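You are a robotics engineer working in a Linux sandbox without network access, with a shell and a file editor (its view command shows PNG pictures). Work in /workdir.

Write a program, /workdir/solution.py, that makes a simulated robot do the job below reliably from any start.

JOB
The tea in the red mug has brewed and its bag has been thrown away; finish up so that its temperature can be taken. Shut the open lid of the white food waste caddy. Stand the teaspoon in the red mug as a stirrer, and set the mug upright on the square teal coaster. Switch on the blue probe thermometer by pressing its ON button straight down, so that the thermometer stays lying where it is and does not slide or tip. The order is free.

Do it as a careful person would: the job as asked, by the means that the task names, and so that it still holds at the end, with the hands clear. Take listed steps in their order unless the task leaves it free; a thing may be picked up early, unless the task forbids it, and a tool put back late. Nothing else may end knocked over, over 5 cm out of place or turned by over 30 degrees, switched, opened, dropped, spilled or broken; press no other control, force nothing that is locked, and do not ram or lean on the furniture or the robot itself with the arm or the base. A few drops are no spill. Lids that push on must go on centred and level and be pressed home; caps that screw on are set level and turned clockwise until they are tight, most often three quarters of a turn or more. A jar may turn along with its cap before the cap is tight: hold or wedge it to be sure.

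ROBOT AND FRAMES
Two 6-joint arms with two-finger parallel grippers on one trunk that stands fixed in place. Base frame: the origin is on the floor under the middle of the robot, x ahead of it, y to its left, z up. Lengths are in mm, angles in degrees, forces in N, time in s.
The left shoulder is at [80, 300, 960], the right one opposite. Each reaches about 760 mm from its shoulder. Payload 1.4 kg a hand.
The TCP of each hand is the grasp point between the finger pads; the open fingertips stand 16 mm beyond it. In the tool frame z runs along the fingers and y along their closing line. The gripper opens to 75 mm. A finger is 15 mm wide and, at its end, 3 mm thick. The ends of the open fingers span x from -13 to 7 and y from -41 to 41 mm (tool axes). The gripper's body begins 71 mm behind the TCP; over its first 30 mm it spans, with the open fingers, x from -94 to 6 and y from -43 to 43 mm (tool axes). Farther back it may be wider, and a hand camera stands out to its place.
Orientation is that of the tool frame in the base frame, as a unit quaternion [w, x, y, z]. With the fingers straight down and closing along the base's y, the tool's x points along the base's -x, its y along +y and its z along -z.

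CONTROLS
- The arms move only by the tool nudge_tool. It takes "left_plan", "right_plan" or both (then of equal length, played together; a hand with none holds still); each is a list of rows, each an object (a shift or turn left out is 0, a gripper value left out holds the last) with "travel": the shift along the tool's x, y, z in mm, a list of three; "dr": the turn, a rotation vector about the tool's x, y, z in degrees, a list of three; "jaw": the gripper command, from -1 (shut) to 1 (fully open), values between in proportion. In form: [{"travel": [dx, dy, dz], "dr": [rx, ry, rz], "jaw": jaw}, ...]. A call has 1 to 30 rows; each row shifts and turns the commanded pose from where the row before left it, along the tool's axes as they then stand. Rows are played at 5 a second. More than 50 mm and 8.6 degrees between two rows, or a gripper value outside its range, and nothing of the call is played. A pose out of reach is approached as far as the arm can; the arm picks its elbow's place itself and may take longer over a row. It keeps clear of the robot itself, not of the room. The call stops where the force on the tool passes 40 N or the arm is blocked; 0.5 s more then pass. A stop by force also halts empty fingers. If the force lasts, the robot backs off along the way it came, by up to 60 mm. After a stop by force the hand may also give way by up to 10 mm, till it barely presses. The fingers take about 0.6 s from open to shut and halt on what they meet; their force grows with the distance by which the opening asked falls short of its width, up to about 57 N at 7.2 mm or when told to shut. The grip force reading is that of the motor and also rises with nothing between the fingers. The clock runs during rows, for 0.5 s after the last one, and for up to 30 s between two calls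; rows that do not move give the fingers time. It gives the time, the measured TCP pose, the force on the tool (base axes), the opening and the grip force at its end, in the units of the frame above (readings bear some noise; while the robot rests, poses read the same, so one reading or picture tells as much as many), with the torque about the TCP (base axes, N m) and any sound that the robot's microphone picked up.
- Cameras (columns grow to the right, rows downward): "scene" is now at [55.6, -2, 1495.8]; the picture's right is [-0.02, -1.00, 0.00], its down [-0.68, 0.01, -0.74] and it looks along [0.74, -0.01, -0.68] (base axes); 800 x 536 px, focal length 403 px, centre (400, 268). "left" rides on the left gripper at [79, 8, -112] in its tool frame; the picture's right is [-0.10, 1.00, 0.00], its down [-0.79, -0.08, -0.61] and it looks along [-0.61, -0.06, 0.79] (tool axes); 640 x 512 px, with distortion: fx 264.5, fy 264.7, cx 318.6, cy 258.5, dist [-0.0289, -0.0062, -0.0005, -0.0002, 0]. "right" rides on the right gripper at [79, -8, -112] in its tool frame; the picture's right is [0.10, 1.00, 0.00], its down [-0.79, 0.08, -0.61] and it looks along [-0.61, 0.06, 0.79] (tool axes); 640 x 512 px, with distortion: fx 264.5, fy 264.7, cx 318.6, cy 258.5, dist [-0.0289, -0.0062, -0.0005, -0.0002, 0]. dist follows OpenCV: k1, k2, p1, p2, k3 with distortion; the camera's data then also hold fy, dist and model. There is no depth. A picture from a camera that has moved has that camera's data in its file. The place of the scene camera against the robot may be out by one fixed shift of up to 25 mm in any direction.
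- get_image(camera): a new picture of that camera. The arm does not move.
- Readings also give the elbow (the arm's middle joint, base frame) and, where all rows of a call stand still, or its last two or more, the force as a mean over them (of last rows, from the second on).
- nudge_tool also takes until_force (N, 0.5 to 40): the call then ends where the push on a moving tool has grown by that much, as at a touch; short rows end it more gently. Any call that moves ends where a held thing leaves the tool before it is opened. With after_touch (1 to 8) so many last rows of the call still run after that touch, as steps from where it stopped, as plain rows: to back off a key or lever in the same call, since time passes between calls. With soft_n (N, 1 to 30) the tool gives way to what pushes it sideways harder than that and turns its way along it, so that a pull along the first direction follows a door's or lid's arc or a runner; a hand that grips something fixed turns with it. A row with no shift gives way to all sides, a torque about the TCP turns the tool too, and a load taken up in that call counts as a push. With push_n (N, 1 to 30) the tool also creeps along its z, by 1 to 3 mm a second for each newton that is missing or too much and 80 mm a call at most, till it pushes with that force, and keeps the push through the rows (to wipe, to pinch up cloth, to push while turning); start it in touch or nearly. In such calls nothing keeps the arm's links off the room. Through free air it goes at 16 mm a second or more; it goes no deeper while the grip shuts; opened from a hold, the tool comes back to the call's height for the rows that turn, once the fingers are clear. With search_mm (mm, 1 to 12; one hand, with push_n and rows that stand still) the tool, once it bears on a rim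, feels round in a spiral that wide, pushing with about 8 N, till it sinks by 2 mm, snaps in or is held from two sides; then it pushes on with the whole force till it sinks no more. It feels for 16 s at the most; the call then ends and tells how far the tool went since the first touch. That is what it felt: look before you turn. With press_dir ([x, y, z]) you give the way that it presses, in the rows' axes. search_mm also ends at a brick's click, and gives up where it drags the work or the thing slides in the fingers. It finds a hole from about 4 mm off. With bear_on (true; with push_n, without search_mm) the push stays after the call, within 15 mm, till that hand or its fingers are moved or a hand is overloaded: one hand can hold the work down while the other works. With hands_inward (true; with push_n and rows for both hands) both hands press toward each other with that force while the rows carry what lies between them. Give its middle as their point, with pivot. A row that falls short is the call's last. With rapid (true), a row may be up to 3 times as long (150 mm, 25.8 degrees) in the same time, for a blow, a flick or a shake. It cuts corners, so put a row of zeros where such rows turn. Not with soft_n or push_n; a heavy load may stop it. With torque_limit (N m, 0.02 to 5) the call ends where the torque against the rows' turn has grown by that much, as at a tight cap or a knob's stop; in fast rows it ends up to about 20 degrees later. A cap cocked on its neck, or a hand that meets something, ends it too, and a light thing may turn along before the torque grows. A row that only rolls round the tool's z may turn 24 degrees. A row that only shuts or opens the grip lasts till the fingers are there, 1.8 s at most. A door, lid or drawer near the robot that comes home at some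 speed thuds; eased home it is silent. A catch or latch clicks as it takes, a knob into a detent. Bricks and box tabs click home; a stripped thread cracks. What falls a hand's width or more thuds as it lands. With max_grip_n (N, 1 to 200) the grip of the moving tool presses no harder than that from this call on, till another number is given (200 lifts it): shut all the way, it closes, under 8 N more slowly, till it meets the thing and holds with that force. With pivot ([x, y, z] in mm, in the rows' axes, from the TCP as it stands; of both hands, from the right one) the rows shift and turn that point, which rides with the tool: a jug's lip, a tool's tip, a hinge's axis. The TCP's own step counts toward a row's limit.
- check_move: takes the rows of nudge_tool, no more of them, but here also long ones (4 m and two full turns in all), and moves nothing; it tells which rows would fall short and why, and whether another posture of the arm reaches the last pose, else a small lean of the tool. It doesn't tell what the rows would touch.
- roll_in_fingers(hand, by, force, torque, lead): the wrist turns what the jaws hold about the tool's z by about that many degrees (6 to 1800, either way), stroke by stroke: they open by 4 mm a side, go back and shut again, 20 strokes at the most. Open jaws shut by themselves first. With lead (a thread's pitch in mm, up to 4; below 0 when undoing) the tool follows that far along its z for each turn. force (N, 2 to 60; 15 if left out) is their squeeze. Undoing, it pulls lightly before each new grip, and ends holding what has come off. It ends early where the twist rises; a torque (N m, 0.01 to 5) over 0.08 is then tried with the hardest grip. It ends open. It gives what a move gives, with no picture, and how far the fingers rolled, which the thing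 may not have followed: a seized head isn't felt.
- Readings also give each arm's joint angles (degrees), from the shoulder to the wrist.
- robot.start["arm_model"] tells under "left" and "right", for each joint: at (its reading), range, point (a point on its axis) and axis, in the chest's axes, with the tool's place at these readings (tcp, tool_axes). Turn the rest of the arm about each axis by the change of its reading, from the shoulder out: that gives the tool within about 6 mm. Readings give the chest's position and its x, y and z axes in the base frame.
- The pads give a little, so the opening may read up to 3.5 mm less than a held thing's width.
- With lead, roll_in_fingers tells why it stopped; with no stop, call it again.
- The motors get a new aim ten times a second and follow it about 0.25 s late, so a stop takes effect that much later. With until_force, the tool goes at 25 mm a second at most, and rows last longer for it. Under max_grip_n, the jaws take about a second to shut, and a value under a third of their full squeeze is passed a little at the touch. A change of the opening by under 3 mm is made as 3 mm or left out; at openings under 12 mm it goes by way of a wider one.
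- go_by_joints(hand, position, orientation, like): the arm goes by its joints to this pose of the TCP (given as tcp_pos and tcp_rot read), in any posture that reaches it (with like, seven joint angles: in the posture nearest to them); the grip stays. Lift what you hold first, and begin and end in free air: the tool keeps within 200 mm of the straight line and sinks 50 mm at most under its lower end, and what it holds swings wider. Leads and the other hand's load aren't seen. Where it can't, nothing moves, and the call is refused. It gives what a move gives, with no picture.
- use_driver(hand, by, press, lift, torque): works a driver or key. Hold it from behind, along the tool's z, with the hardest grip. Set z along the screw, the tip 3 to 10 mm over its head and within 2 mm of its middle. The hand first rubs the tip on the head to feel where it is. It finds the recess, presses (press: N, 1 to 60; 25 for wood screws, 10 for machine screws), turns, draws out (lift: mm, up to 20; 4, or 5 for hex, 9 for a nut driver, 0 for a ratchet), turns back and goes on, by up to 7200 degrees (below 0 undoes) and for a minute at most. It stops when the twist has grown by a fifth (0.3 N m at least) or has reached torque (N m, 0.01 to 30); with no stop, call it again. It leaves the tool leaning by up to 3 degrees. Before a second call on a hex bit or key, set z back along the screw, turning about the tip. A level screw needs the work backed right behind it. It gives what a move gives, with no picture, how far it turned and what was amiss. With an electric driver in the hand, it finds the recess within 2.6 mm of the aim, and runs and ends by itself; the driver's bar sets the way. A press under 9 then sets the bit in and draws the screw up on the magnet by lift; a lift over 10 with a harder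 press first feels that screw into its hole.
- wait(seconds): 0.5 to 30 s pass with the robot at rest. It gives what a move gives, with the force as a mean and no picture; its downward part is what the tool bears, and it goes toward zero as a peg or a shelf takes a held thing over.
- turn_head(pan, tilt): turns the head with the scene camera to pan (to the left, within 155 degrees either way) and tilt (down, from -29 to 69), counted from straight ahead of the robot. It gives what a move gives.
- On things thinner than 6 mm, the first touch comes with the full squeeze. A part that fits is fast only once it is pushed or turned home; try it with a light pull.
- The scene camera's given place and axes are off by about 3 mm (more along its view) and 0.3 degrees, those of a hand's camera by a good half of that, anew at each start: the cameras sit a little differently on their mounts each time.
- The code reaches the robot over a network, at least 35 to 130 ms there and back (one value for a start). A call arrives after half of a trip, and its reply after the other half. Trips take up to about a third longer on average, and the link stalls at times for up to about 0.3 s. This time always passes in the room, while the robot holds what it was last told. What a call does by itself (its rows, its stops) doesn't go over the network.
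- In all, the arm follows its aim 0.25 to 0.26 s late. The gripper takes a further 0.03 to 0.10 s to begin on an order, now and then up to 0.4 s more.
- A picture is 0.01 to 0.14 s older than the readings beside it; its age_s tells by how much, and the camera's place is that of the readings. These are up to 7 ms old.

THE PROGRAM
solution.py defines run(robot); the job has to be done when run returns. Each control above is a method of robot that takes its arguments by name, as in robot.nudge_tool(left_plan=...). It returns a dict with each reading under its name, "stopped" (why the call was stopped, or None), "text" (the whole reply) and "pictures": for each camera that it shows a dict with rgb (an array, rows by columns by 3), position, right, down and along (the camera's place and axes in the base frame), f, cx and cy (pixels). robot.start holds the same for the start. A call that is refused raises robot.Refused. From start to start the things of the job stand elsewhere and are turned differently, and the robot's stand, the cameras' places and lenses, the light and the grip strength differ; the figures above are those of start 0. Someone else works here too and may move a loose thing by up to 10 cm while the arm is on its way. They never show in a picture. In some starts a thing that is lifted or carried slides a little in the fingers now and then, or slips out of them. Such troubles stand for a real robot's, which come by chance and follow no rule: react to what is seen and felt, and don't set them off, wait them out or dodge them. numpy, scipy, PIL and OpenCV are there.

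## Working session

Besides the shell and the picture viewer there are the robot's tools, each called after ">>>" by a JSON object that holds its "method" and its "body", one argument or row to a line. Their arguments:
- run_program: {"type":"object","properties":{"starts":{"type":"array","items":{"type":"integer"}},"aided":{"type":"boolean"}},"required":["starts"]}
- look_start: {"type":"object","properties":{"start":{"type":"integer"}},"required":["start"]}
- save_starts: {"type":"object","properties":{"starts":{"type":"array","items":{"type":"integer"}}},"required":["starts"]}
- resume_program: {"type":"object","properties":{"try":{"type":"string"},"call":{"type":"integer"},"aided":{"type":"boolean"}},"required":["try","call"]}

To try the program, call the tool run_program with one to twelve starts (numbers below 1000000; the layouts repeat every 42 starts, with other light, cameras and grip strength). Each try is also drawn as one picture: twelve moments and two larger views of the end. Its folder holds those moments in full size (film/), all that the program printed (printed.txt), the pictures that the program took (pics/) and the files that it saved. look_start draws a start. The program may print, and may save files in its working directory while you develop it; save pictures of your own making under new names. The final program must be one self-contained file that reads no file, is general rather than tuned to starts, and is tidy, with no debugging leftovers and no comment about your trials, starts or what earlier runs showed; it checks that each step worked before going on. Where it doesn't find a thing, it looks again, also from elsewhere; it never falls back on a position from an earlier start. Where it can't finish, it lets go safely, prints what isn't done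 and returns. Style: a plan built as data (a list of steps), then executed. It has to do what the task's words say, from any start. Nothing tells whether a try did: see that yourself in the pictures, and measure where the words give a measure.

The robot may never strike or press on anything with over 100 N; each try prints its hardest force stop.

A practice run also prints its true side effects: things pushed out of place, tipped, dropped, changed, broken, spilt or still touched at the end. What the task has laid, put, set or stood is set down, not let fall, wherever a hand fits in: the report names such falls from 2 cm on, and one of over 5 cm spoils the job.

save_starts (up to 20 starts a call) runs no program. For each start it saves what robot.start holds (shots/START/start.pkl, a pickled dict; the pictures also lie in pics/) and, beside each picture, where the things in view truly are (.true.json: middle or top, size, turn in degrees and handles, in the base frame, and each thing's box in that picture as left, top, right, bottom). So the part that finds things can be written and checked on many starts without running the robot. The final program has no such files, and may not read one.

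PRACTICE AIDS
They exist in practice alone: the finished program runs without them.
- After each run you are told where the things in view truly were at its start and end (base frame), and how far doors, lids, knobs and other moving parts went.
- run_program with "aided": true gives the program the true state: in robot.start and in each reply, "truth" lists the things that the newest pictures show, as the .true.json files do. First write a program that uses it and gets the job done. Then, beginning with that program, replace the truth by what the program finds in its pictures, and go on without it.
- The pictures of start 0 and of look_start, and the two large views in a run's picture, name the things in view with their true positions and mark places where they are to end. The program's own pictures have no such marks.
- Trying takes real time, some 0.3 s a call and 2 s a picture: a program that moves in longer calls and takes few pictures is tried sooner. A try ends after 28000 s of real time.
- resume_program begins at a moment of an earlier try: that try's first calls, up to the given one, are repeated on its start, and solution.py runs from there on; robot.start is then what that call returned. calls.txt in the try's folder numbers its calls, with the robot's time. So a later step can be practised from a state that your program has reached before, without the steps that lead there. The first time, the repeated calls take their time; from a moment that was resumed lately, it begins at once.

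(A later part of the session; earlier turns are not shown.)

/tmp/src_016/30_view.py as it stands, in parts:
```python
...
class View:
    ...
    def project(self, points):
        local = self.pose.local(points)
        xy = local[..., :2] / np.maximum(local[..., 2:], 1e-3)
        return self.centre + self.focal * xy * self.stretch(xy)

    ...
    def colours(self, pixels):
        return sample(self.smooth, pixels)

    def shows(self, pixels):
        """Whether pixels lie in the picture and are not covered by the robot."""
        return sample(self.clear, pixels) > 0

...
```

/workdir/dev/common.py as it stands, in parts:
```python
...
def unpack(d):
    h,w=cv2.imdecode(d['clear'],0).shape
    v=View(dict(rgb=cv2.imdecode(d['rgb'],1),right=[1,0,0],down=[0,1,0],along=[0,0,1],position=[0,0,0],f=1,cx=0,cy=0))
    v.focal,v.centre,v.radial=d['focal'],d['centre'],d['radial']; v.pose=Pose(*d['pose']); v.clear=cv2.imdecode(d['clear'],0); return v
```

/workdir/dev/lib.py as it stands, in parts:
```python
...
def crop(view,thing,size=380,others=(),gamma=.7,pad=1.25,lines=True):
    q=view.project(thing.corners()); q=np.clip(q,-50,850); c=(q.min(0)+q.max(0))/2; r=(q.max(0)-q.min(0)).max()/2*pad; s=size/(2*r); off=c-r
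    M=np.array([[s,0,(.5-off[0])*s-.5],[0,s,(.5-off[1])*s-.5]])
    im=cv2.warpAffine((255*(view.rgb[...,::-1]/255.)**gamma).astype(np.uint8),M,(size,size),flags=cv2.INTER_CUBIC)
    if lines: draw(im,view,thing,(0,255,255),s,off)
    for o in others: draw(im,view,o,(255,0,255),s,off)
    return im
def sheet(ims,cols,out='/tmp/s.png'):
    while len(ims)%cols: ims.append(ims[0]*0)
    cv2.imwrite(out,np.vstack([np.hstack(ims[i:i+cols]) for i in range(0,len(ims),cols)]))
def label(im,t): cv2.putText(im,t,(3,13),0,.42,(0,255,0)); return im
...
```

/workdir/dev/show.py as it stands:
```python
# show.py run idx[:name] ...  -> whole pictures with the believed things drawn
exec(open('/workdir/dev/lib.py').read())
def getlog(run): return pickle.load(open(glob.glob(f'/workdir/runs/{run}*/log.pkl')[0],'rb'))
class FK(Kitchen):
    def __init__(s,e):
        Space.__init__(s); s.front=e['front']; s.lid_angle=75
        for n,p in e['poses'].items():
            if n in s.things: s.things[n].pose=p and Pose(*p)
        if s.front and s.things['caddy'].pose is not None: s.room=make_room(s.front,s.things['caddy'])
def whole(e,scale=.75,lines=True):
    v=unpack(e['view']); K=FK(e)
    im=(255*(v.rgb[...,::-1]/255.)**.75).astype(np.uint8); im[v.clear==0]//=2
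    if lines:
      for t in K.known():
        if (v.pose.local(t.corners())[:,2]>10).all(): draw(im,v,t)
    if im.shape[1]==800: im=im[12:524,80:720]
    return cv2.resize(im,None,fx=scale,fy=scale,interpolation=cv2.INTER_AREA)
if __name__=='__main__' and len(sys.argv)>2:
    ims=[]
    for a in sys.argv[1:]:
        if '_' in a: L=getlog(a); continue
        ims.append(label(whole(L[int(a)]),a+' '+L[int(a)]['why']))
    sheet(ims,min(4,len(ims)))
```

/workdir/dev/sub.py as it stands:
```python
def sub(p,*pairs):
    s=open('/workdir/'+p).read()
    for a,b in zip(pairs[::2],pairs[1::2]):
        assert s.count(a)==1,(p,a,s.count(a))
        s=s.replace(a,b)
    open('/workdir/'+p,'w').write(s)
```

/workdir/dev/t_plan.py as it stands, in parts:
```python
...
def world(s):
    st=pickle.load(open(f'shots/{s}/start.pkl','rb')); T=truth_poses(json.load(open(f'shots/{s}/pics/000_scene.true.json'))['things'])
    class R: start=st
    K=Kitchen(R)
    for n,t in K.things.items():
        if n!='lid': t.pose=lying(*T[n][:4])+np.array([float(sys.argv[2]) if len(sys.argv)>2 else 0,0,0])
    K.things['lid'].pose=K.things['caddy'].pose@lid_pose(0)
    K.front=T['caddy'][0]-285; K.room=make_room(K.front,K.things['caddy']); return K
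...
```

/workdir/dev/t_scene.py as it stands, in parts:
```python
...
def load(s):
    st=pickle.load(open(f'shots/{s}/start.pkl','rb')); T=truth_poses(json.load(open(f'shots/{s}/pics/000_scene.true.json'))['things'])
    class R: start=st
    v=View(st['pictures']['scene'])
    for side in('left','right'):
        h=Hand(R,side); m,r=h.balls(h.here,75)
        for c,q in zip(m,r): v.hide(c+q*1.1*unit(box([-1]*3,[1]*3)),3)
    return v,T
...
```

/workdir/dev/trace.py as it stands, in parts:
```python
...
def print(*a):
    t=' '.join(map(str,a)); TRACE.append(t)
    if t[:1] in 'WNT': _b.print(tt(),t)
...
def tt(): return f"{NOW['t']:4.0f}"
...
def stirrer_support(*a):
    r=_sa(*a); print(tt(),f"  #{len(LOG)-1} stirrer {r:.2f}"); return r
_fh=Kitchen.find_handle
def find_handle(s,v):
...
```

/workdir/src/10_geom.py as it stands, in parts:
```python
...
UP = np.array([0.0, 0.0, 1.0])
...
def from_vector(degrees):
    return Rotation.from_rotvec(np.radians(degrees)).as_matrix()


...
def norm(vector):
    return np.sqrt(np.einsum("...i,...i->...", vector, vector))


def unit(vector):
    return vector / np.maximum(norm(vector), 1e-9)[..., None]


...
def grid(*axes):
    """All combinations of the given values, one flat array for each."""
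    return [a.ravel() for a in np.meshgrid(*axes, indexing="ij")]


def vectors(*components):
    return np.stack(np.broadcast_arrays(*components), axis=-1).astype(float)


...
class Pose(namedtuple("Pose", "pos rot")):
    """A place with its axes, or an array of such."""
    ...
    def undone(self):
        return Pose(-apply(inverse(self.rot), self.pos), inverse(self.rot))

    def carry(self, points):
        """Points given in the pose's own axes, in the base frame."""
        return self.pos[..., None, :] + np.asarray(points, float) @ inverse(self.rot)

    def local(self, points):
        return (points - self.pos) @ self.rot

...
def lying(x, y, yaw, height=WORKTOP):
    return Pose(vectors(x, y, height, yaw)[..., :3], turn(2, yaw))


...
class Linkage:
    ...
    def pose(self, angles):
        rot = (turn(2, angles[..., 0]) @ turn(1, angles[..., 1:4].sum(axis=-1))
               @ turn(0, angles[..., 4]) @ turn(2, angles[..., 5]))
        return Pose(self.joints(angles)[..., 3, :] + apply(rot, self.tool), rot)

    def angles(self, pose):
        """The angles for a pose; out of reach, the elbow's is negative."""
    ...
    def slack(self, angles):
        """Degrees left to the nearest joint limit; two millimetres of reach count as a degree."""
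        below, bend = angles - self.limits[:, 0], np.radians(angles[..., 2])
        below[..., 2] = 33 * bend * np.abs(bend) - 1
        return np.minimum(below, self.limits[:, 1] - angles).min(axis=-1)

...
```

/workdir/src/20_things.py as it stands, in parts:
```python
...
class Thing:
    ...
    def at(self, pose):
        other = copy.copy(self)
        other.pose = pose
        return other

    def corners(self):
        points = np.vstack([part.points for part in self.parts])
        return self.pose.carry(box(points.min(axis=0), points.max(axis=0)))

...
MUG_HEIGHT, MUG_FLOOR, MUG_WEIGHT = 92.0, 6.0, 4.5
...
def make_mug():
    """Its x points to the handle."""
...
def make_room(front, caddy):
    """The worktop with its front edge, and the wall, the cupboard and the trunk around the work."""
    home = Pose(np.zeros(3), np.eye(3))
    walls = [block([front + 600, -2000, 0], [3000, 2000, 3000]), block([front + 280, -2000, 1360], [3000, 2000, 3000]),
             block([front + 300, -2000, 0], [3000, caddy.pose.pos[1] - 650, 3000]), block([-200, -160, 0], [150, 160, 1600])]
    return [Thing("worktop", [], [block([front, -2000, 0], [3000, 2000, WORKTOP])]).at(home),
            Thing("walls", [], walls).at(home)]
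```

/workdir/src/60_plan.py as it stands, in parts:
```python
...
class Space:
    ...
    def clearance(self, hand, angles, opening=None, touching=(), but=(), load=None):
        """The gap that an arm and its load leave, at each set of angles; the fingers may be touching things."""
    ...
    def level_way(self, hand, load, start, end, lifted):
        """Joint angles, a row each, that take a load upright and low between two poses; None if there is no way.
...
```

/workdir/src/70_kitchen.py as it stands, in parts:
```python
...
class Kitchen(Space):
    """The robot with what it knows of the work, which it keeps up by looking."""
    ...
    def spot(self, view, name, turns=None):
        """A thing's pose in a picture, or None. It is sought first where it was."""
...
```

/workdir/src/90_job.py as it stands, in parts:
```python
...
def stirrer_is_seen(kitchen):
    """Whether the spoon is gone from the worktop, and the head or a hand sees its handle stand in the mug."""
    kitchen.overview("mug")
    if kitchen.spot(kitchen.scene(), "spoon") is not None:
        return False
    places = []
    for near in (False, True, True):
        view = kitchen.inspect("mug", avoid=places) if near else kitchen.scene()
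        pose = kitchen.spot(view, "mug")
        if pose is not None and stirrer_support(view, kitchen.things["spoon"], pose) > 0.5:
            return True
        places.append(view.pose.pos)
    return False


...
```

```bash
cd /workdir && cat > dev/t_stir3.py <<'E'
exec(open('/workdir/dev/show.py').read().split("if __name__")[0])
S,F=pickle.load(open('/tmp/stirfits.pkl','rb'))
def old(f): return f['sup'] if min(abs(f['rel']),180-abs(f['rel']))<=55 else 0
def face(f,t=.4): return f['sup'] if abs(f['sight'][2])>t else 0
def anyh(f): return f['sup']
def total(f): return (f['c']-.3).sum()
def both(f):
    if len(f['c'])<6: return 0
    y=f['pts'][:,1]; a,b=f['c'][y>0],f['c'][y<0]
    return min(a.mean() if len(a) else 0,b.mean() if len(b) else 0)
for name,fn in dict(old=old,face3=lambda f:face(f,.3),face5=lambda f:face(f,.5),anyh=anyh,total=total,both=both).items():
    print('--',name)
    for sc in (True,False):
        for pos in (True,False):
            v=sorted(max(map(fn,fs)) for r,fs in zip(S,F) if (r['cam']=='scene')==sc and r['pos']==pos)
            print('scene' if sc else 'hand ','POS' if pos else 'neg',len(v),' '.join('%.2f'%x for x in (v if pos else v[-14:])))
E
python dev/t_stir3.py
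```

```text
-- old
scene POS 15 0.18 0.19 0.19 0.22 0.22 0.25 0.26 0.26 0.29 0.31 0.35 0.38 0.43 0.48 0.49
scene neg 36 0.34 0.35 0.35 0.37 0.37 0.37 0.38 0.41 0.42 0.42 0.42 0.43 0.47 0.48
hand  POS 30 0.34 0.34 0.37 0.40 0.43 0.46 0.46 0.47 0.47 0.53 0.58 0.59 0.64 0.64 0.64 0.66 0.67 0.68 0.68 0.69 0.71 0.74 0.75 0.76 0.77 0.78 0.80 0.82 0.83 0.86
hand  neg 59 0.45 0.46 0.46 0.46 0.47 0.48 0.48 0.48 0.49 0.49 0.50 0.52 0.58 0.59
-- face3
scene POS 15 0.22 0.26 0.26 0.28 0.28 0.29 0.34 0.35 0.40 0.42 0.43 0.43 0.48 0.49 0.50
scene neg 36 0.41 0.42 0.42 0.44 0.46 0.46 0.47 0.48 0.54 0.56 0.62 0.63 0.65 0.68
hand  POS 30 0.25 0.25 0.28 0.33 0.38 0.38 0.39 0.41 0.46 0.46 0.51 0.52 0.58 0.59 0.63 0.64 0.68 0.70 0.71 0.73 0.75 0.75 0.77 0.77 0.78 0.78 0.82 0.83 0.86 0.86
hand  neg 59 0.47 0.47 0.48 0.49 0.49 0.50 0.52 0.55 0.61 0.63 0.66 0.66 0.68 0.73
-- face5
scene POS 15 0.16 0.16 0.22 0.26 0.28 0.29 0.29 0.34 0.35 0.40 0.42 0.43 0.47 0.47 0.50
scene neg 36 0.34 0.35 0.35 0.37 0.39 0.40 0.41 0.41 0.42 0.42 0.48 0.49 0.54 0.54
hand  POS 30 0.22 0.23 0.23 0.25 0.28 0.35 0.35 0.37 0.41 0.41 0.42 0.45 0.46 0.46 0.47 0.47 0.48 0.48 0.53 0.53 0.54 0.55 0.58 0.61 0.64 0.77 0.78 0.78 0.83 0.86
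hand  neg 59 0.41 0.42 0.45 0.45 0.46 0.46 0.47 0.47 0.48 0.48 0.50 0.52 0.60 0.73
-- anyh
scene POS 15 0.27 0.29 0.30 0.33 0.35 0.39 0.40 0.41 0.41 0.42 0.43 0.49 0.50 0.50 0.60
scene neg 36 0.48 0.49 0.51 0.51 0.53 0.54 0.54 0.56 0.65 0.65 0.65 0.68 0.69 0.72
hand  POS 30 0.43 0.50 0.50 0.51 0.51 0.53 0.56 0.56 0.58 0.64 0.64 0.67 0.68 0.68 0.69 0.69 0.70 0.71 0.74 0.75 0.76 0.77 0.77 0.78 0.79 0.80 0.82 0.83 0.86 0.86
hand  neg 59 0.56 0.56 0.59 0.65 0.66 0.66 0.66 0.67 0.68 0.68 0.69 0.69 0.71 0.73
-- total
scene POS 15 0.70 0.98 1.42 1.55 1.97 2.02 2.10 2.69 2.80 2.80 3.32 3.95 4.20 4.43 6.00
scene neg 36 2.59 2.68 2.78 3.53 3.64 4.09 4.20 4.32 4.40 4.90 5.11 5.28 5.37 5.41
hand  POS 30 2.69 3.84 4.05 4.49 5.47 5.64 7.04 7.70 7.93 8.30 8.35 8.40 8.44 8.77 9.10 9.10 9.22 9.37 10.13 10.90 11.75 12.60 12.84 14.85 15.57 16.90 17.19 18.00 18.91 21.10
hand  neg 59 9.25 9.43 9.91 10.23 12.13 12.37 12.60 13.15 13.17 15.34 15.34 15.55 16.49 17.61
-- both
scene POS 15 0.23 0.25 0.25 0.27 0.31 0.40 0.50 0.50 0.50 0.50 0.60 0.61 0.67 0.90 1.00
scene neg 36 0.50 0.50 0.53 0.56 0.59 0.60 0.61 0.62 0.64 0.65 0.67 0.70 0.75 1.00
hand  POS 30 0.50 0.58 0.60 0.60 0.62 0.67 0.67 0.71 0.72 0.74 0.74 0.75 0.78 0.83 0.85 0.88 0.89 0.90 0.90 0.92 0.92 0.93 0.95 0.99 1.00 1.00 1.00 1.00 1.00 1.00
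hand  neg 59 0.62 0.62 0.68 0.68 0.69 0.69 0.70 0.71 0.74 0.75 0.75 0.76 0.86 0.91
```

```bash
cd /workdir && cat > dev/t_stir4.py <<'E'
exec(open('/workdir/dev/show.py').read().split("if __name__")[0])
S,F=pickle.load(open('/tmp/stirfits.pkl','rb'))
ims=[]
sc=sys.argv[1]=='s'; pos=sys.argv[2]=='p'
for r in S:
    if (r['cam']=='scene')==sc and r['pos']==pos:
        v=unpack(r['view']); t=make_mug(); t.parts=t.parts[:1]; ims.append(label(crop(v,t.at(Pose(*r['mug'])+35*UP),215,lines=False,pad=1.05),r['run'][:3]+'_'+r['run'][9:]+' '+str(r['i'])+r['cam'][0]))
sheet(ims[:30],6)
E
python dev/t_stir4.py h p
```

```text
(no output)
```

View /tmp/s.png

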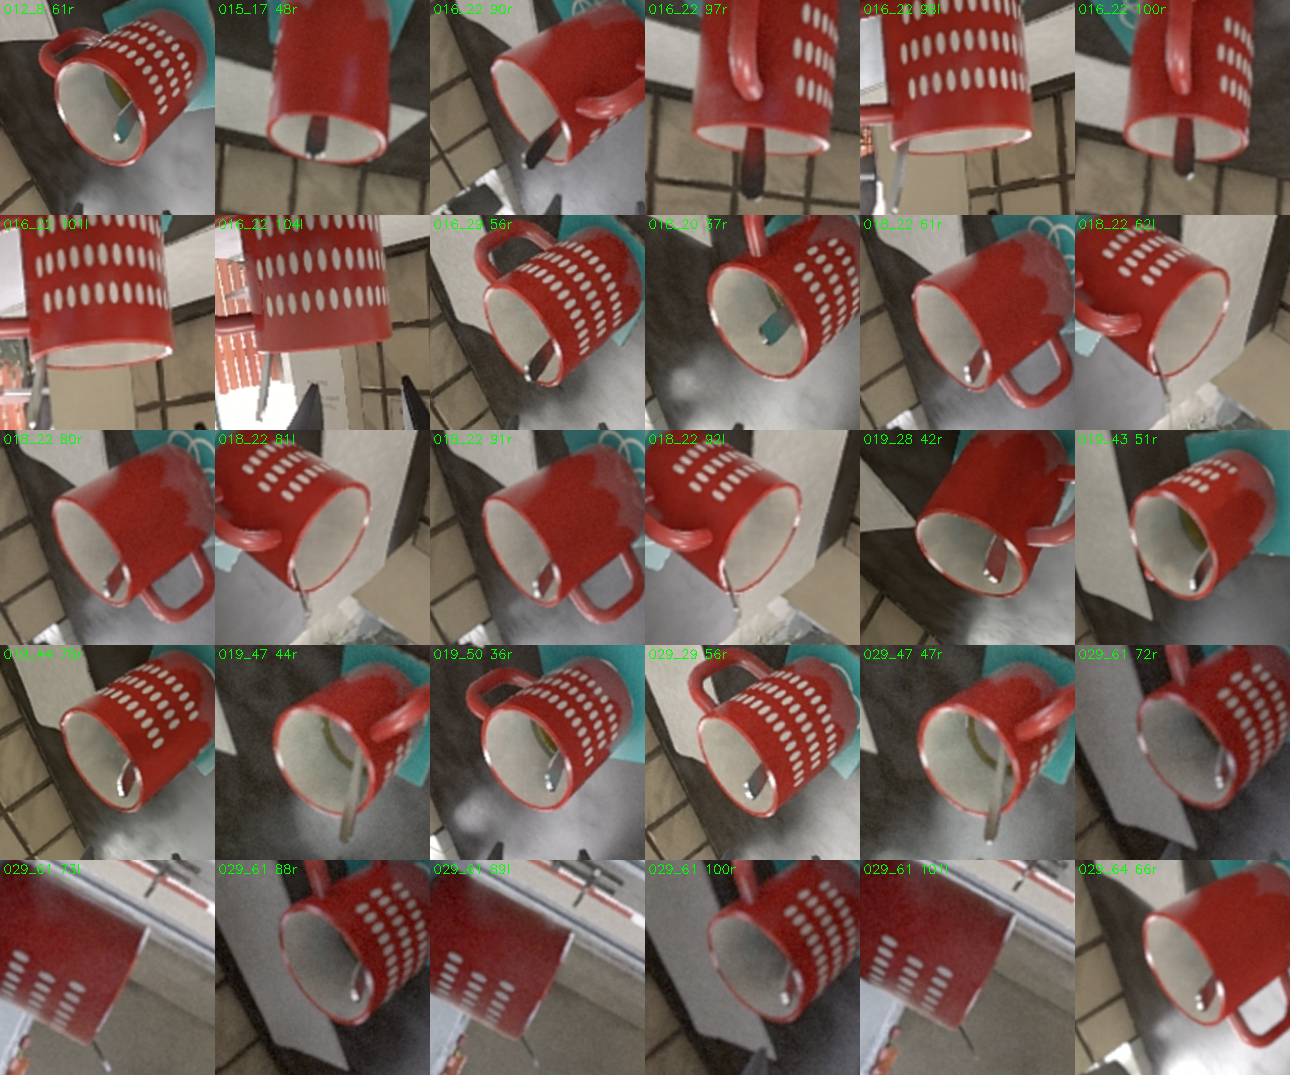

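```bash
cd /workdir && cat > dev/t_stir5.py <<'E'
exec(open('/workdir/dev/show.py').read().split("if __name__")[0])
R=pickle.load(open('/tmp/stirset.pkl','rb'))
import collections
cnt=collections.Counter(); S=[]
for r in R:
    k=(r['run'],r['cam'],r['pos']); cnt[k]+=1
    if cnt[k]<=(3 if r['pos'] else 9): r['v']=unpack(r['view']); r['v'].rgb=None; S.append(r)
def mouth(view,mug,rad=31,depth=40,thr=.2):
    x,y=grid(*[np.arange(-32,33,1.5)]*2)
    rim=vectors(x,y,MUG_HEIGHT); eye=mug.local(view.pose.pos)
    deep=rim+(rim-eye)*depth/max(eye[2]-MUG_HEIGHT,1)
    pixels=view.project(mug.carry(rim))
    keep=(np.hypot(x,y)<rad)&(norm(deep[:,:2])>35)&view.shows(pixels)
    if keep.sum()<50: return 0,0,0
    light=np.log(view.colours(pixels[keep])+10); x,y=x[keep]/30,y[keep]/30
    A=np.stack([x*0+1,x,y,x*x,x*y,y*y],1); miss=np.abs(light-np.median(light,axis=0)).max(1)
    for _ in range(3):
        ok=miss<=np.percentile(miss,75)
        miss=np.abs(light-A@np.linalg.lstsq(A[ok],light[ok],rcond=None)[0]).max(1)
    return (miss>thr).sum()*2.25, keep.sum()*2.25, np.degrees(np.arcsin(unit(eye-[0,0,92])[2]))
if __name__=='__main__':
  for rad,depth,thr in ((31,40,.2),(29,40,.2),(29,50,.2),(29,30,.2),(29,40,.14),(29,40,.3),(27,40,.2)):
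    print('--',rad,depth,thr)
    V=[mouth(r['v'],Pose(*r['mug']),rad,depth,thr) for r in S]
    for sc in (True,False):
        for pos in (True,False):
            v=sorted((a,e) for r,(a,_,e) in zip(S,V) if (r['cam']=='scene')==sc and r['pos']==pos and e>15)
            print('scene' if sc else 'hand ','POS' if pos else 'neg',len(v),' '.join('%.0f'%x[0] for x in (v if pos else v[-18:])))
E
python dev/t_stir5.py
```

```text
-- 31 40 0.2
scene POS 43 0 0 0 4 7 7 70 70 72 117 119 124 124 128 128 130 133 137 153 155 160 176 176 176 178 198 200 216 216 218 218 225 232 279 279 281 288 288 295 328 428 436 439
scene neg 93 0 0 0 0 0 0 0 0 0 7 9 11 22 29 65 106 110 230
hand  POS 23 0 0 0 4 7 92 126 133 158 160 196 250 351 353 400 416 432 459 479 551 592 835 875
hand  neg 128 22 22 27 27 29 38 43 47 50 65 72 92 112 180 184 284 302 416
-- 29 40 0.2
scene POS 43 0 0 0 0 0 0 18 22 22 56 61 61 76 90 90 119 122 126 135 137 137 137 140 140 144 144 146 146 146 146 169 178 187 200 207 209 279 286 292 308 410 412 418
scene neg 92 0 0 0 0 0 0 0 0 0 0 0 0 0 2 14 27 43 140
hand  POS 23 0 0 0 0 2 56 72 99 117 126 198 245 306 308 310 324 338 430 464 486 524 790 810
hand  neg 128 0 0 0 4 9 9 18 18 20 22 29 29 38 45 155 212 223 376
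-- 29 50 0.2
scene POS 43 0 0 0 0 0 0 22 22 25 56 61 61 76 88 90 122 137 142 144 146 148 155 155 155 158 158 160 169 171 173 176 180 187 202 209 212 315 315 317 335 430 434 441
scene neg 92 0 0 0 0 0 0 0 0 2 2 7 7 18 27 29 32 54 119
hand  POS 23 0 0 0 0 2 81 86 119 144 164 261 306 308 310 324 338 371 430 464 486 524 790 810
hand  neg 128 11 11 14 16 16 18 22 27 29 38 45 50 52 101 151 212 223 470
-- 29 30 0.2
scene POS 43 0 0 0 0 0 0 20 20 22 47 47 52 54 54 54 54 56 58 76 86 88 88 88 90 90 92 97 119 122 122 122 124 126 160 160 160 162 162 164 200 288 288 290
scene neg 92 0 0 0 0 0 0 0 0 0 0 0 0 0 0 4 27 56 133
hand  POS 23 0 0 0 0 0 29 52 58 65 81 81 86 299 304 306 324 338 362 398 477 524 790 810
hand  neg 128 0 0 0 0 0 2 4 4 7 18 22 29 38 45 122 212 220 238
-- 29 40 0.14
scene POS 43 0 0 0 0 0 0 27 27 29 76 79 83 108 119 135 144 148 153 155 158 160 160 162 162 162 162 164 166 173 176 194 200 202 209 225 227 299 313 317 326 446 448 454
scene neg 92 11 14 16 29 32 36 36 43 50 54 54 54 58 61 86 88 110 220
hand  POS 23 0 0 0 4 52 112 124 130 148 173 238 286 328 340 353 353 369 457 493 500 547 830 842
hand  neg 128 45 54 56 63 70 70 74 99 104 119 137 137 171 212 261 279 292 558
-- 29 40 0.3
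scene POS 43 0 0 0 0 0 0 14 14 14 40 50 52 72 72 72 79 83 86 94 97 99 101 104 106 117 117 119 119 122 133 133 140 153 173 184 187 254 263 268 274 353 360 367
scene neg 92 0 0 0 0 0 0 0 0 0 0 0 0 0 0 0 4 9 11
hand  POS 23 0 0 0 0 0 45 56 65 94 110 171 216 272 272 284 308 313 387 412 468 500 747 770
hand  neg 128 0 0 0 0 0 0 0 0 0 0 0 0 0 0 45 99 106 153
-- 27 40 0.2
scene POS 43 0 0 0 0 0 0 0 0 0 16 18 18 36 47 65 76 86 88 88 88 90 106 106 106 110 112 112 117 119 128 130 133 133 137 137 140 252 252 252 266 371 376 376
scene neg 92 0 0 0 0 0 0 0 0 0 0 0 0 0 4 16 27 34 76
hand  POS 23 0 0 0 0 0 22 38 68 74 97 189 227 245 250 250 263 263 387 405 434 468 738 738
hand  neg 128 0 0 0 0 0 0 2 7 9 9 11 14 18 29 122 153 164 324
```

```bash
cd /workdir && cat > dev/t_stir6.py <<'E'
exec(open('/workdir/dev/t_stir5.py').read().split("if __name__=='__main__'")[0])
ims=[]; seen=set()
for r in S:
    a,tot,e=mouth(r['v'],Pose(*r['mug']),30,40,.3)
    if e>15 and (a<25 if r['pos'] else a>8):
        if (r['run'],r['cam'],r['pos']) in seen: continue
        seen.add((r['run'],r['cam'],r['pos']))
        v=unpack(r['view']); t=make_mug(); t.parts=t.parts[:2]; im=crop(v,t.at(Pose(*r['mug'])),250,lines=False,pad=1.15)
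        t.parts=t.parts[1:]; 
        q=v.project(make_mug().at(Pose(*r['mug'])).corners())
        t2=make_mug(); t2.parts=t2.parts[:2]; im2=crop(v,t2.at(Pose(*r['mug'])),250,lines=True,pad=1.15)
        ims.append(label(cv2.addWeighted(im,.7,im2,.3,0),f"{r['run'][:3]}_{r['run'][9:]} {r['i']}{r['cam'][0]} {'POS' if r['pos'] else 'neg'} {a:.0f}/{tot:.0f} e{e:.0f}"))
print(len(ims)); sheet(ims[:20],5)
E
python dev/t_stir6.py
```

```text
11
```

View /tmp/s.png

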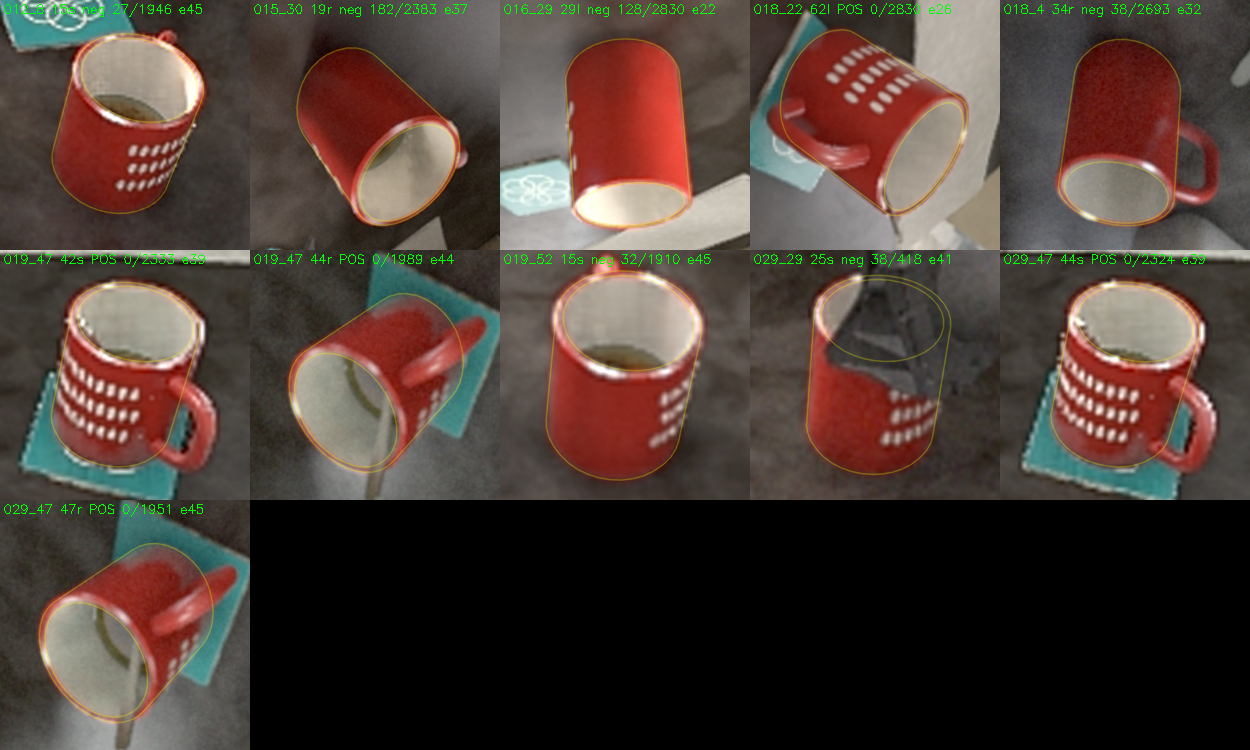

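```bash
cd /workdir && cat > /tmp/e.py <<'E'
exec(open('/workdir/dev/sub.py').read())
s=open('/workdir/src/40_see.py').read()
s+='''

def covered_lining(view, mug):
    """Square millimetres of a mug's mouth in which something stands before its plain lining, above the tea."""
    x, y = grid(*[np.arange(-30, 31, 1.5)] * 2)
    mouth, eye = vectors(x, y, MUG_HEIGHT), mug.local(view.pose.pos)
    on_tea = norm((mouth + (mouth - eye) * 38 / max(eye[2] - MUG_HEIGHT, 1))[:, :2]) < 35
    pixels = view.project(mug.carry(mouth))
    keep = (np.hypot(x, y) < 30) & ~on_tea & view.shows(pixels)
    if keep.sum() < 300 or unit(eye - MUG_HEIGHT * UP)[2] < 0.25:
        return 0.0
    light, shading = np.log(view.colours(pixels[keep]) + 10), vectors(1, x, y, x * x, x * y, y * y)[keep]
    miss = np.abs(light - np.median(light, axis=0)).max(axis=1)
    for _ in range(3):
        plain = miss <= np.percentile(miss, 75)
        miss = np.abs(light - shading @ np.linalg.lstsq(shading[plain], light[plain], rcond=None)[0]).max(axis=1)
    return 1.5 ** 2 * (miss > 0.3).sum()
'''
open('/workdir/src/40_see.py','w').write(s)
sub('src/90_job.py','''        pose = kitchen.spot(view, "mug")
        if pose is not None and stirrer_support(view, kitchen.things["spoon"], pose) > 0.5:
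            return True
''','''        mug = kitchen.spot(view, "mug")
        if mug is not None and (covered_lining(view, mug) > 40 or near and stirrer_support(view, spoon, mug) > 0.5):
            return True
''','''    places = []
    for near in (False, True, True):''','''    places, spoon = [], kitchen.things["spoon"]
    for near in (False, True, True):''')
sub('dev/trace.py','_fh=Kitchen.find_handle','''_cl=covered_lining
def covered_lining(*a):
    r=_cl(*a); print(tt(),f"  #{len(LOG)-1} stirrer lining {r:.0f}"); return r
_fh=Kitchen.find_handle''')
E
python /tmp/e.py; cat runs/029_start64/trace.txt | cut -c1-200 | head -70
```

```text
  30 align [-8.   5.2  3.7] [array([-1.6,  1.3, -2.1]), array([ 3. , -2.2,  0.5])] [array([ 2.7,  2.6, -0.2]), array([-1.6, -0.8, -3. ])]
  58   #13 inspect caddy r sup 0.83 dz 1 moved 8 err [3, 8, 0] yaw 2 tilt 0/0
  58   lid 75.5 sup 0.82 true 75.0
  58 EASIEST ['lid', 'caddy'] left p94
  72   #14 lid track 0.73 [ -9.1 -14.2   4.3]
  85   heard thud
 104   #16 inspect caddy r sup 0.81 dz 1 moved 1 err [4, 7, 0] yaw 3 tilt 0/0
 104   lid 0.3 sup 0.88 true -0.0
 118   #18 glance spoon S sup 0.84 dz 1 moved 0 err [7, -2, 0] yaw -1 tilt 0/0
 123   #19 inspect spoon l sup 0.94 dz 7 moved 6 err [1, -5, 0] yaw -1 tilt 0/0
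 136   #21 inspect coaster r sup 0.84 dz -2 moved 6 err [4, 3, 0] yaw 0 tilt 0/0
 148   #22 inspect mug l sup 0.88 dz -5 moved 5 err [7, -5, 0] yaw -3 tilt 0/0
 148   handle err [7, -5, 0] yaw -5 tilt 0/0
 148 MOVE mug left at [-33.   9.  89.] p66 open 32 lifts False -> [571. 206. 900.] yaw 113 p66 final False e35/92
 156   #23 track mug l sup 0.84 dz 4 moved 7 err [1, -5, 0] yaw -5 tilt 0/0
 169   #24 hold w 10.4 sup 0.77 shift [ 2. -4.  3.] turn [-3.  1.  4.] z 905 err [5, -4, 7] yaw -3 tilt 3/3
While trying to set the mug on the coaster: no free way to carry the mug
 190   #25 glance mug S sup 0.88 dz -7 moved 21 err [8, 0, 0] yaw 108 tilt 0/0
 197   #26 inspect coaster r sup 0.85 dz 0 moved 0 err [4, 3, 0] yaw 0 tilt 0/0
 208   #27 inspect mug l sup 0.90 dz -1 moved 4 err [6, -3, 0] yaw -2 tilt 0/0
 208   handle err [6, -3, 0] yaw -4 tilt 0/0
 208 MOVE mug left at [-34.  -0.  89.] p66 open 32 lifts False -> [580. 206. 900.] yaw 133 p66 final False e23/52
 214   #28 track mug l sup 0.81 dz 2 moved 5 err [1, -6, 0] yaw -4 tilt 0/0
 222   #29 hold w 7.8 sup 0.70 shift [ 4. -2. -2.] turn [ 1. -0.  3.] z 903 err [3, -4, 3] yaw -0 tilt 0/0
While trying to set the mug on the coaster: no free way to carry the mug
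 249   #31 inspect coaster r sup 0.85 dz -0 moved 0 err [4, 3, 0] yaw 0 tilt 0/0
 261   #32 inspect mug l sup 0.91 dz -1 moved 4 err [5, -4, 0] yaw -2 tilt 0/0
 261   handle err [5, -4, 0] yaw -4 tilt 0/0
 261 MOVE mug left at [-24.  22.  94.] p73 open 36 lifts False -> [627. 202. 900.] yaw 148 p73 final False e43/45
 269   #33 track mug l sup 0.83 dz 1 moved 2 err [4, -2, 0] yaw -4 tilt 0/0
 281   #34 hold w 3.4 sup 0.56 shift [0. 0. 0.] turn [0. 0. 0.] z 906 err [4, -16, 6] yaw -23 tilt 1/0
 289   #35 hold w 3.4 sup 0.82 shift [11.  6. -5.] turn [ 2.  0. 18.] z 901 err [-3, -5, 2] yaw -5 tilt 3/2
 313   #38 inspect coaster r sup 0.84 dz -0 moved 0 err [4, 3, 0] yaw 0 tilt 0/0
 324   #39 inspect mug l sup 0.78 dz -1 moved 5 err [1, -4, 0] yaw 149 tilt 0/0
 324   handle err [1, -4, 0] yaw -1 tilt 0/0
 324 MOVE mug left at [60. -0. 77.] p72 open 40 lifts True -> [747. -61. 906.] yaw 142 p72 final True e102/30
 336   #40 track coaster l sup 1.00 dz 0 moved 8 err [1, -5, 0] yaw 1 tilt 0/0
 342   #41 track mug l sup 0.88 dz 0 moved 5 err [5, -1, 0] yaw -1 tilt 0/0
 355   #42 hold w 10.4 sup 0.72 shift [-0. -2. -2.] turn [1. 1. 2.] z 917 err [6, -4, 3] yaw 2 tilt 1/0
While trying to set the mug on the coaster: the left arm was stopped (stopped in row 5 (left hand): the arm was blocked; the commanded pose is now the measured one)
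 384   #44 inspect mug r sup 0.80 dz -2 moved 17 err [12, 5, 0] yaw -2 tilt 0/0
 384   #44 mug_is_on_coaster coaster S sup 0.95 dz 1 moved 10 err [8, 3, 0] yaw -0 tilt 0/0
 397   #46 inspect spoon l sup 0.94 dz -0 moved 2 err [0, -4, 0] yaw -2 tilt 0/0
 397 MOVE spoon left at [-4. -0. 15.] p40 open 30 lifts True -> [479.  64. 900.] yaw 84 p40 final False e46/57
 402   #47 track spoon l sup 0.78 dz 0 moved 2 err [-2, -3, 0] yaw -1 tilt 0/0
 414   #48 hold w 8.4 sup 0.91 shift [-1. -1.  2.] turn [-1.  5. -2.] z 931 err [-2, -4, 3] yaw -3 tilt 5/0
 422   #49 hold w 8.4 sup 0.61 shift [0. 0. 0.] turn [0. 0. 0.] z 929 err [-2, -4, 4] yaw -3 tilt 0/4
 445   #52 inspect spoon l sup 0.96 dz -0 moved 1 err [-3, -2, 0] yaw -0 tilt 0/0
 445 MOVE spoon right at [-50.   0.  15.] p40 open 30 lifts True -> [ 539. -144.  900.] yaw 81 p40 final False e50/50
 459   #53 track spoon r sup 0.93 dz 7 moved 4 err [1, -3, 0] yaw 0 tilt 0/0
 470   #54 hold w 11.4 sup 0.00 shift [0. 0. 0.] turn [0. 0. 0.] z 928 err [0, -7, -1] yaw 0 tilt 0/1
 475   #55 hold w 11.4 sup 0.00 shift [0. 0. 0.] turn [0. 0. 0.] z 924 err [2, -9, -6] yaw 0 tilt 1/0
 497   #58 inspect spoon r sup 0.92 dz -5 moved 8 err [4, -2, 0] yaw 1 tilt 0/0
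 497 MOVE spoon right at [-46.   0.  16.] p20 open 30 lifts True -> [755. -55. 978.] yaw 20 p86 final True e49/48
 503   #59 track spoon r sup 0.86 dz 0 moved 2 err [3, -3, 0] yaw 1 tilt 0/0
 513   #60 hold w 11.4 sup 0.94 shift [ 3. -0. -1.] turn [-0.  0.  0.] z 927 err [2, -2, -1] yaw 1 tilt 1/0
 520   #61 hold w 11.4 sup 0.71 shift [ 0. -0.  3.] turn [0. 4. 0.] z 1074 err [4, 0, 69] yaw 1 tilt 109/104
 541   #65 stirrer 0.22
 550   #66 inspect mug r sup 0.79 dz -1 moved 6 err [6, 5, 0] yaw -133 tilt 0/0
 550   #66 stirrer 0.65
 565   #68 inspect thermometer r sup 0.94 dz -2 moved 1 err [4, -1, 0] yaw 0 tilt 0/0
 565 EASIEST ['thermometer', 'worktop'] right p8
 570   #69 track thermometer r sup 0.85 dz 1 moved 1 err [4, 0, 0] yaw -0 tilt 0/0
 583   heard click
 583    at -3.0 [-0.  -0.9 -0.4] 2.3 err [4, 0, 0] yaw -0 tilt 0/0
 584    at -6.0 [-0.3 -1.2 -1.5] 3.0 err [4, 0, 0] yaw -0 tilt 0/0
 587 PRESSED right p8 -6.0
The job is done.
{'name': 'probe thermometer button', 'centre': [430.0, -108.0, 918.0], 'handles': [[430.0, -108.0, 921.0]], 'moves': 'slides', 'axis': [0.0, 0.0, -1.0], 'now': -0.0, 'shut_open': [0.0, 3.0]}
 592 END 71 cpu 89 real 1576
```

```bash
cd /workdir && sed -n 1,45p runs/029_start61/trace.txt | cut -c1-200
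```

```text
  30 align [ 2.3 14.3 -0.3] [array([-3.6,  3.6, -7.1]), array([ 3. , -7.7, -0.7])] [array([ 5. , -0.3, -3.5]), array([ 0.3,  1. , -3. ])]
  54   #13 inspect caddy l sup 0.93 dz -6 moved 5 err [3, -1, 0] yaw 0 tilt 0/0
  54   lid 72.5 sup 0.90 true 75.0
  54 EASIEST ['lid', 'caddy'] left p91
  61   #14 lid track 0.79 [-3.5 -6.4 14.9]
  76   heard thud
  92   #16 inspect caddy l sup 0.91 dz -0 moved 2 err [4, -3, 0] yaw -1 tilt 0/0
  92   lid -0.3 sup 0.84 true -0.0
 105   #18 inspect spoon l sup 0.99 dz 5 moved 6 err [4, 0, 0] yaw 1 tilt 0/0
 117   #20 inspect coaster r sup 1.00 dz -1 moved 1 err [4, -8, 0] yaw -0 tilt 0/0
 128   #21 inspect mug l sup 0.84 dz 3 moved 3 err [10, -9, 0] yaw -121 tilt 0/0
 141   #22 inspect mug r sup 0.87 dz 3 moved 6 err [9, -3, 0] yaw 3 tilt 0/0
 141   handle err [9, -3, 0] yaw 2 tilt 0/0
 141 MOVE mug left at [  1. -33.  94.] p73 open 36 lifts False -> [613. -57. 900.] yaw -90 p73 final False e36/68
 162   #23 track mug l sup 0.65 dz -6 moved 3 err [7, -5, 0] yaw 2 tilt 0/0
 178   #24 hold w 7.0 sup 0.69 shift [-13.   2.   4.] turn [-1.  4.  5.] z 912 err [8, -7, 12] yaw -7 tilt 3/1
While trying to set the mug on the coaster: no free way to carry the mug
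 206   #26 inspect coaster r sup 1.00 dz -3 moved 0 err [4, -8, 0] yaw 0 tilt 0/0
 216   #27 inspect mug l sup 0.90 dz 7 moved 7 err [10, -9, 0] yaw -159 tilt 0/0
 229   #28 inspect mug r sup 0.81 dz 3 moved 5 err [9, -4, 0] yaw 3 tilt 0/0
 229   handle err [9, -4, 0] yaw 5 tilt 0/0
 229 MOVE mug left at [  1. -33.  94.] p73 open 36 lifts False -> [625. -50. 900.] yaw -88 p73 final False e26/66
While trying to set the mug on the coaster: the mug is not where it was
 263   #31 inspect coaster r sup 1.00 dz -3 moved 1 err [4, -8, 0] yaw 0 tilt 0/0
 274   #32 inspect mug l sup 0.80 dz -2 moved 3 err [9, -7, 0] yaw 0 tilt 0/0
 287   #33 inspect mug r sup 0.83 dz 3 moved 6 err [10, 0, 0] yaw 4 tilt 0/0
 287   handle err [10, 0, 0] yaw 1 tilt 0/0
 287 MOVE mug left at [  1. -33.  94.] p73 open 36 lifts False -> [635. -27. 900.] yaw -72 p73 final False e29/71
 304   #34 track mug l sup 0.74 dz 5 moved 6 err [9, -6, 0] yaw 1 tilt 0/0
 318   #35 hold w 5.9 sup 0.69 shift [-5.  8.  3.] turn [ 1. -2.  1.] z 904 err [14, -5, 5] yaw -10 tilt 1/3
 324   #36 hold w 5.8 sup 0.75 shift [1. 0. 0.] turn [ 1. -1. -0.] z 902 err [6, -11, 3] yaw -11 tilt 2/3
 346   #39 inspect coaster r sup 1.00 dz -3 moved 0 err [4, -8, 0] yaw 0 tilt 0/0
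 349   #40 inspect mug r sup 0.78 dz 1 moved 4 err [3, -6, 0] yaw 1 tilt 0/0
 349   handle err [3, -6, 0] yaw 2 tilt 0/0
 349 MOVE mug right at [-30. -15.  83.] p58 open 32 lifts True -> [ 705. -305.  906.] yaw -105 p58 final True e39/42
 358   #41 track mug r sup 0.84 dz 0 moved 4 err [7, -5, 0] yaw 2 tilt 0/0
 373   #42 hold w 7.2 sup 0.84 shift [-7. 20.  3.] turn [11.  5. 15.] z 924 err [11, 0, 16] yaw 3 tilt 13/12
 382   #43 hold w 7.0 sup 0.73 shift [ 0.  1. -1.] turn [6. 1. 6.] z 929 err [11, -13, 7] yaw 1 tilt 6/6
 402   #46 inspect mug r sup 0.76 dz -1 moved 3 err [5, -9, 0] yaw 2 tilt 0/0
 402   #46 mug_is_on_coaster coaster S sup 0.97 dz -2 moved 0 err [2, -8, 0] yaw -0 tilt 0/0
 415   #48 inspect spoon l sup 0.98 dz -7 moved 0 err [4, 1, 0] yaw 1 tilt 0/0
 415 MOVE spoon left at [-4. -0. 15.] p40 open 30 lifts True -> [493.  17. 900.] yaw 95 p40 final False e46/58
 425   #49 track spoon l sup 0.95 dz 2 moved 6 err [4, -6, 0] yaw -1 tilt 0/0
 438   #50 hold w 8.6 sup 0.72 shift [-1. -0. -3.] turn [ 0. -2. -1.] z 923 err [5, -4, -1] yaw -0 tilt 2/2
 444   #51 hold w 8.6 sup 0.67 shift [ 2. -0. -0.] turn [-1. -0.  0.] z 926 err [-2, -6, -1] yaw -0 tilt 1/3
```

```bash
cd /workdir && cat dev/t_plan.py dev/t_hold3.py; ls shots | head -50 | tr '\n' ' '
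```

```text
exec(open('/workdir/dev/lib.py').read())
def world(s):
    st=pickle.load(open(f'shots/{s}/start.pkl','rb')); T=truth_poses(json.load(open(f'shots/{s}/pics/000_scene.true.json'))['things'])
    class R: start=st
    K=Kitchen(R)
    for n,t in K.things.items():
        if n!='lid': t.pose=lying(*T[n][:4])+np.array([float(sys.argv[2]) if len(sys.argv)>2 else 0,0,0])
    K.things['lid'].pose=K.things['caddy'].pose@lid_pose(0)
    K.front=T['caddy'][0]-285; K.room=make_room(K.front,K.things['caddy']); return K
def fake_move(K,thing,handling,move,target):
    if move is None: raise Trouble('x')
    hand,grasp,place,entry,final=move
    if final and thing.name=='mug' and K.shortfall: K.log+=f' SHORT{K.shortfall:.0f}'
    a=thing.pose@grasp.tool; b=place@grasp.tool
    K.log+=f" {hand.side[0].upper()}({grasp.tool.pos[0]:.0f},p{180-a.tilt:.0f}{'' if grasp.lifts else ' drag'}{' short' if grasp.opening==36 else ''}{' handle' if grasp.opening==40 else ''}{' cant%.0f'%((30-grasp.opening)*4) if grasp.opening<30 else ''} e{hand.angles(a)[2]:.0f}/{hand.angles(b)[2]:.0f})"+(f">p{180-b.tilt:.0f}" if final else f">{place.pos[0]:.0f},{place.pos[1]:.0f},{place.yaw:.0f}")
    hand.load=thing,grasp.tool.undone(); hand.opening=10; hand.follow=lambda *a,**k:None; entry=entry*grasp.lifts
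    hand.here=hand.angles(a+handling.height*UP*grasp.lifts)
    try:
        if place.tilt>40: K.travel(hand,b+entry)
    except Trouble as e: K.log+=' NOWAY'
    hand.load=None; thing.pose=place; K.final=final
make_move=fake_move
if len(sys.argv)>1:
  for s in eval(sys.argv[1]):
    K=world(s); K.log=f'{s:2d}'; t=time.time()
    for act in (move_mug,move_spoon):
        K.final=False; K.log+=' |'
        try:
            for i in range(4):
                act(K)
                if K.final: break
        except Trouble as e: K.log+=' FAIL'
    print(K.log,'%.0fs'%(time.time()-t),flush=True)
exec(open('/workdir/dev/show.py').read().split("if __name__")[0])
name=sys.argv[1]; play=(spoon_handling() if name=='spoon' else mug_handling()).play
for run in sys.argv[2:]:
    L=getlog(run)
    for i,e in enumerate(L):
        if e['why']!='check_hold' or e['load']!=name: continue
        v=unpack(e['view']); K=FK(e); th=K.things[name]; tool=Pose(*e['tool']); hold=tool.undone()@th.pose
        def fit(swing,slide,R):
            g=th.at(tool@Pose(vectors(slide,0,0),turn(1,swing))@hold); return snap(v,g,[],play,R,Pose(tool.pos,g.pose.rot))
        a=fit(0,0,(6,4,3,2)); w=fit(0,0,(20,14,9,6,3,2))
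        b=best_fit([fit(s,t,(20,14,9,6,3,2)) for s,t in zip(*grid((0,-12,12,-24,24),(0,-10,10)))])
        T=e['T'].get(name)
        d=lambda f:"%.2f d%2.0f a%2.0f t%3.0f"%(f.support,norm(f.pose.pos-th.pose.pos),norm(to_vector(f.pose.rot@th.pose.rot.T)),f.pose.tilt)
        print(run[1:3]+'_'+run[9:],i,'sh %.2f t%3.0f true %3.0f'%(contour(v,th).share,th.pose.tilt,T[4] if T else -1),'|',d(a),'|',d(w),'|',d(b))
0 1 10 11 12 13 14 15 16 17 18 19 2 20 21 22 23 24 25 26 27 28 29 3 30 31 4 5 6 7 8 9 
```

```bash
cd /workdir && cat > dev/t_way.py <<'E'
import sys; sys.argv=sys.argv[:1]
exec(open('/workdir/dev/t_plan.py').read())
def getlog(run): return pickle.load(open(glob.glob(f'/workdir/runs/{run}*/log.pkl')[0],'rb'))
for run,s,i,shift,tw,place in (('029_start64',22,24,[2,-4,3],[-3,1,4],(571,206,113)),('029_start64',22,29,[4,-2,-2],[1,0,3],(580,206,133)),('029_start61',19,24,[-13,2,4],[-1,4,5],(613,-57,-90))):
    L=getlog(run); e=L[i]; K=world(s); A=[a for a in pickle.load(open(f'runs/{run}/aims.pkl','rb')) if a['n']==i+1 and a['side']==e['cam']][0]
    for n,p in e['poses'].items(): K.things[n].pose=p and Pose(*p)
    K.front=e['front']; K.room=make_room(K.front,K.things['caddy'])
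    h=K.hands[e['cam']=='right']; h.errors,h.offset,h.here=A['errors'],A['offset'],e['here']; h.opening=8
    mug=K.things['mug']; start=mug.pose@Pose(np.array(shift,float),from_vector(np.array(tw,float))); hold=h.pose().undone()@start; end=lying(*place)
    h.load=mug,hold
    for name,p in (('start',start),('start level',lying(*start.pos[:2],start.yaw,start.pos[2])),('end',end)):
        a=h.angles(p@hold.undone()); print(run,name,a.round(),'slack %.1f'%h.linkage.slack(a),'gap %.0f'%K.clearance(h,a,opening=10,touching=['worktop']))
    print(start.pos,start.yaw,K.level_way(h,h.load,start,end,False) is not None, A['why'])
    print(h.linkage.limits.round().tolist())
E
python dev/t_way.py
```

```text
029_start64 start [-17.  50.  39.  22.  -3.   0.] slack 13.9 gap 29
029_start64 start level [-17.  57.  24.  34.  -3.  -0.] slack 5.0 gap 30
029_start64 end [-21.  17.  89.  11. -25. -12.] slack 63.3 gap 40
[734.6 146.1 904.4] 92.58779320870111 True ['make_move', 'bear', 'exert', 'exert']
[[-173.0, 148.0], [-88.0, 118.0], [10.0, 161.0], [-74.0, 102.0], [-88.0, 88.0], [-118.0, 118.0]]
029_start64 start [-17.  57.  25.  28.  -1.   1.] slack 5.5 gap 39
029_start64 start level [-17.  56.  29.  26.  -1.   1.] slack 7.2 gap 38
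029_start64 end [-27.  37.  57.  42. -61. -43.] slack 27.3 gap 35
[749.6 138.9 901.7] 74.69752398426775 True ['make_move', 'bear', 'exert', 'exert']
[[-173.0, 148.0], [-88.0, 118.0], [10.0, 161.0], [-74.0, 102.0], [-88.0, 88.0], [-118.0, 118.0]]
029_start61 start [-21.  55.  37.   8.   5.   5.] slack 12.9 gap 24
029_start61 start level [-21.  53.  42.   3.   5.   4.] slack 17.1 gap 20
029_start61 end [-27.  37.  71.  -7.  37.  12.] slack 50.0 gap 10
[756.   63.8 912.4] -50.81436178774425 False ['make_move', 'bear', 'exert', 'exert']
[[-173.0, 148.0], [-88.0, 118.0], [10.0, 161.0], [-74.0, 102.0], [-88.0, 88.0], [-118.0, 118.0]]
```

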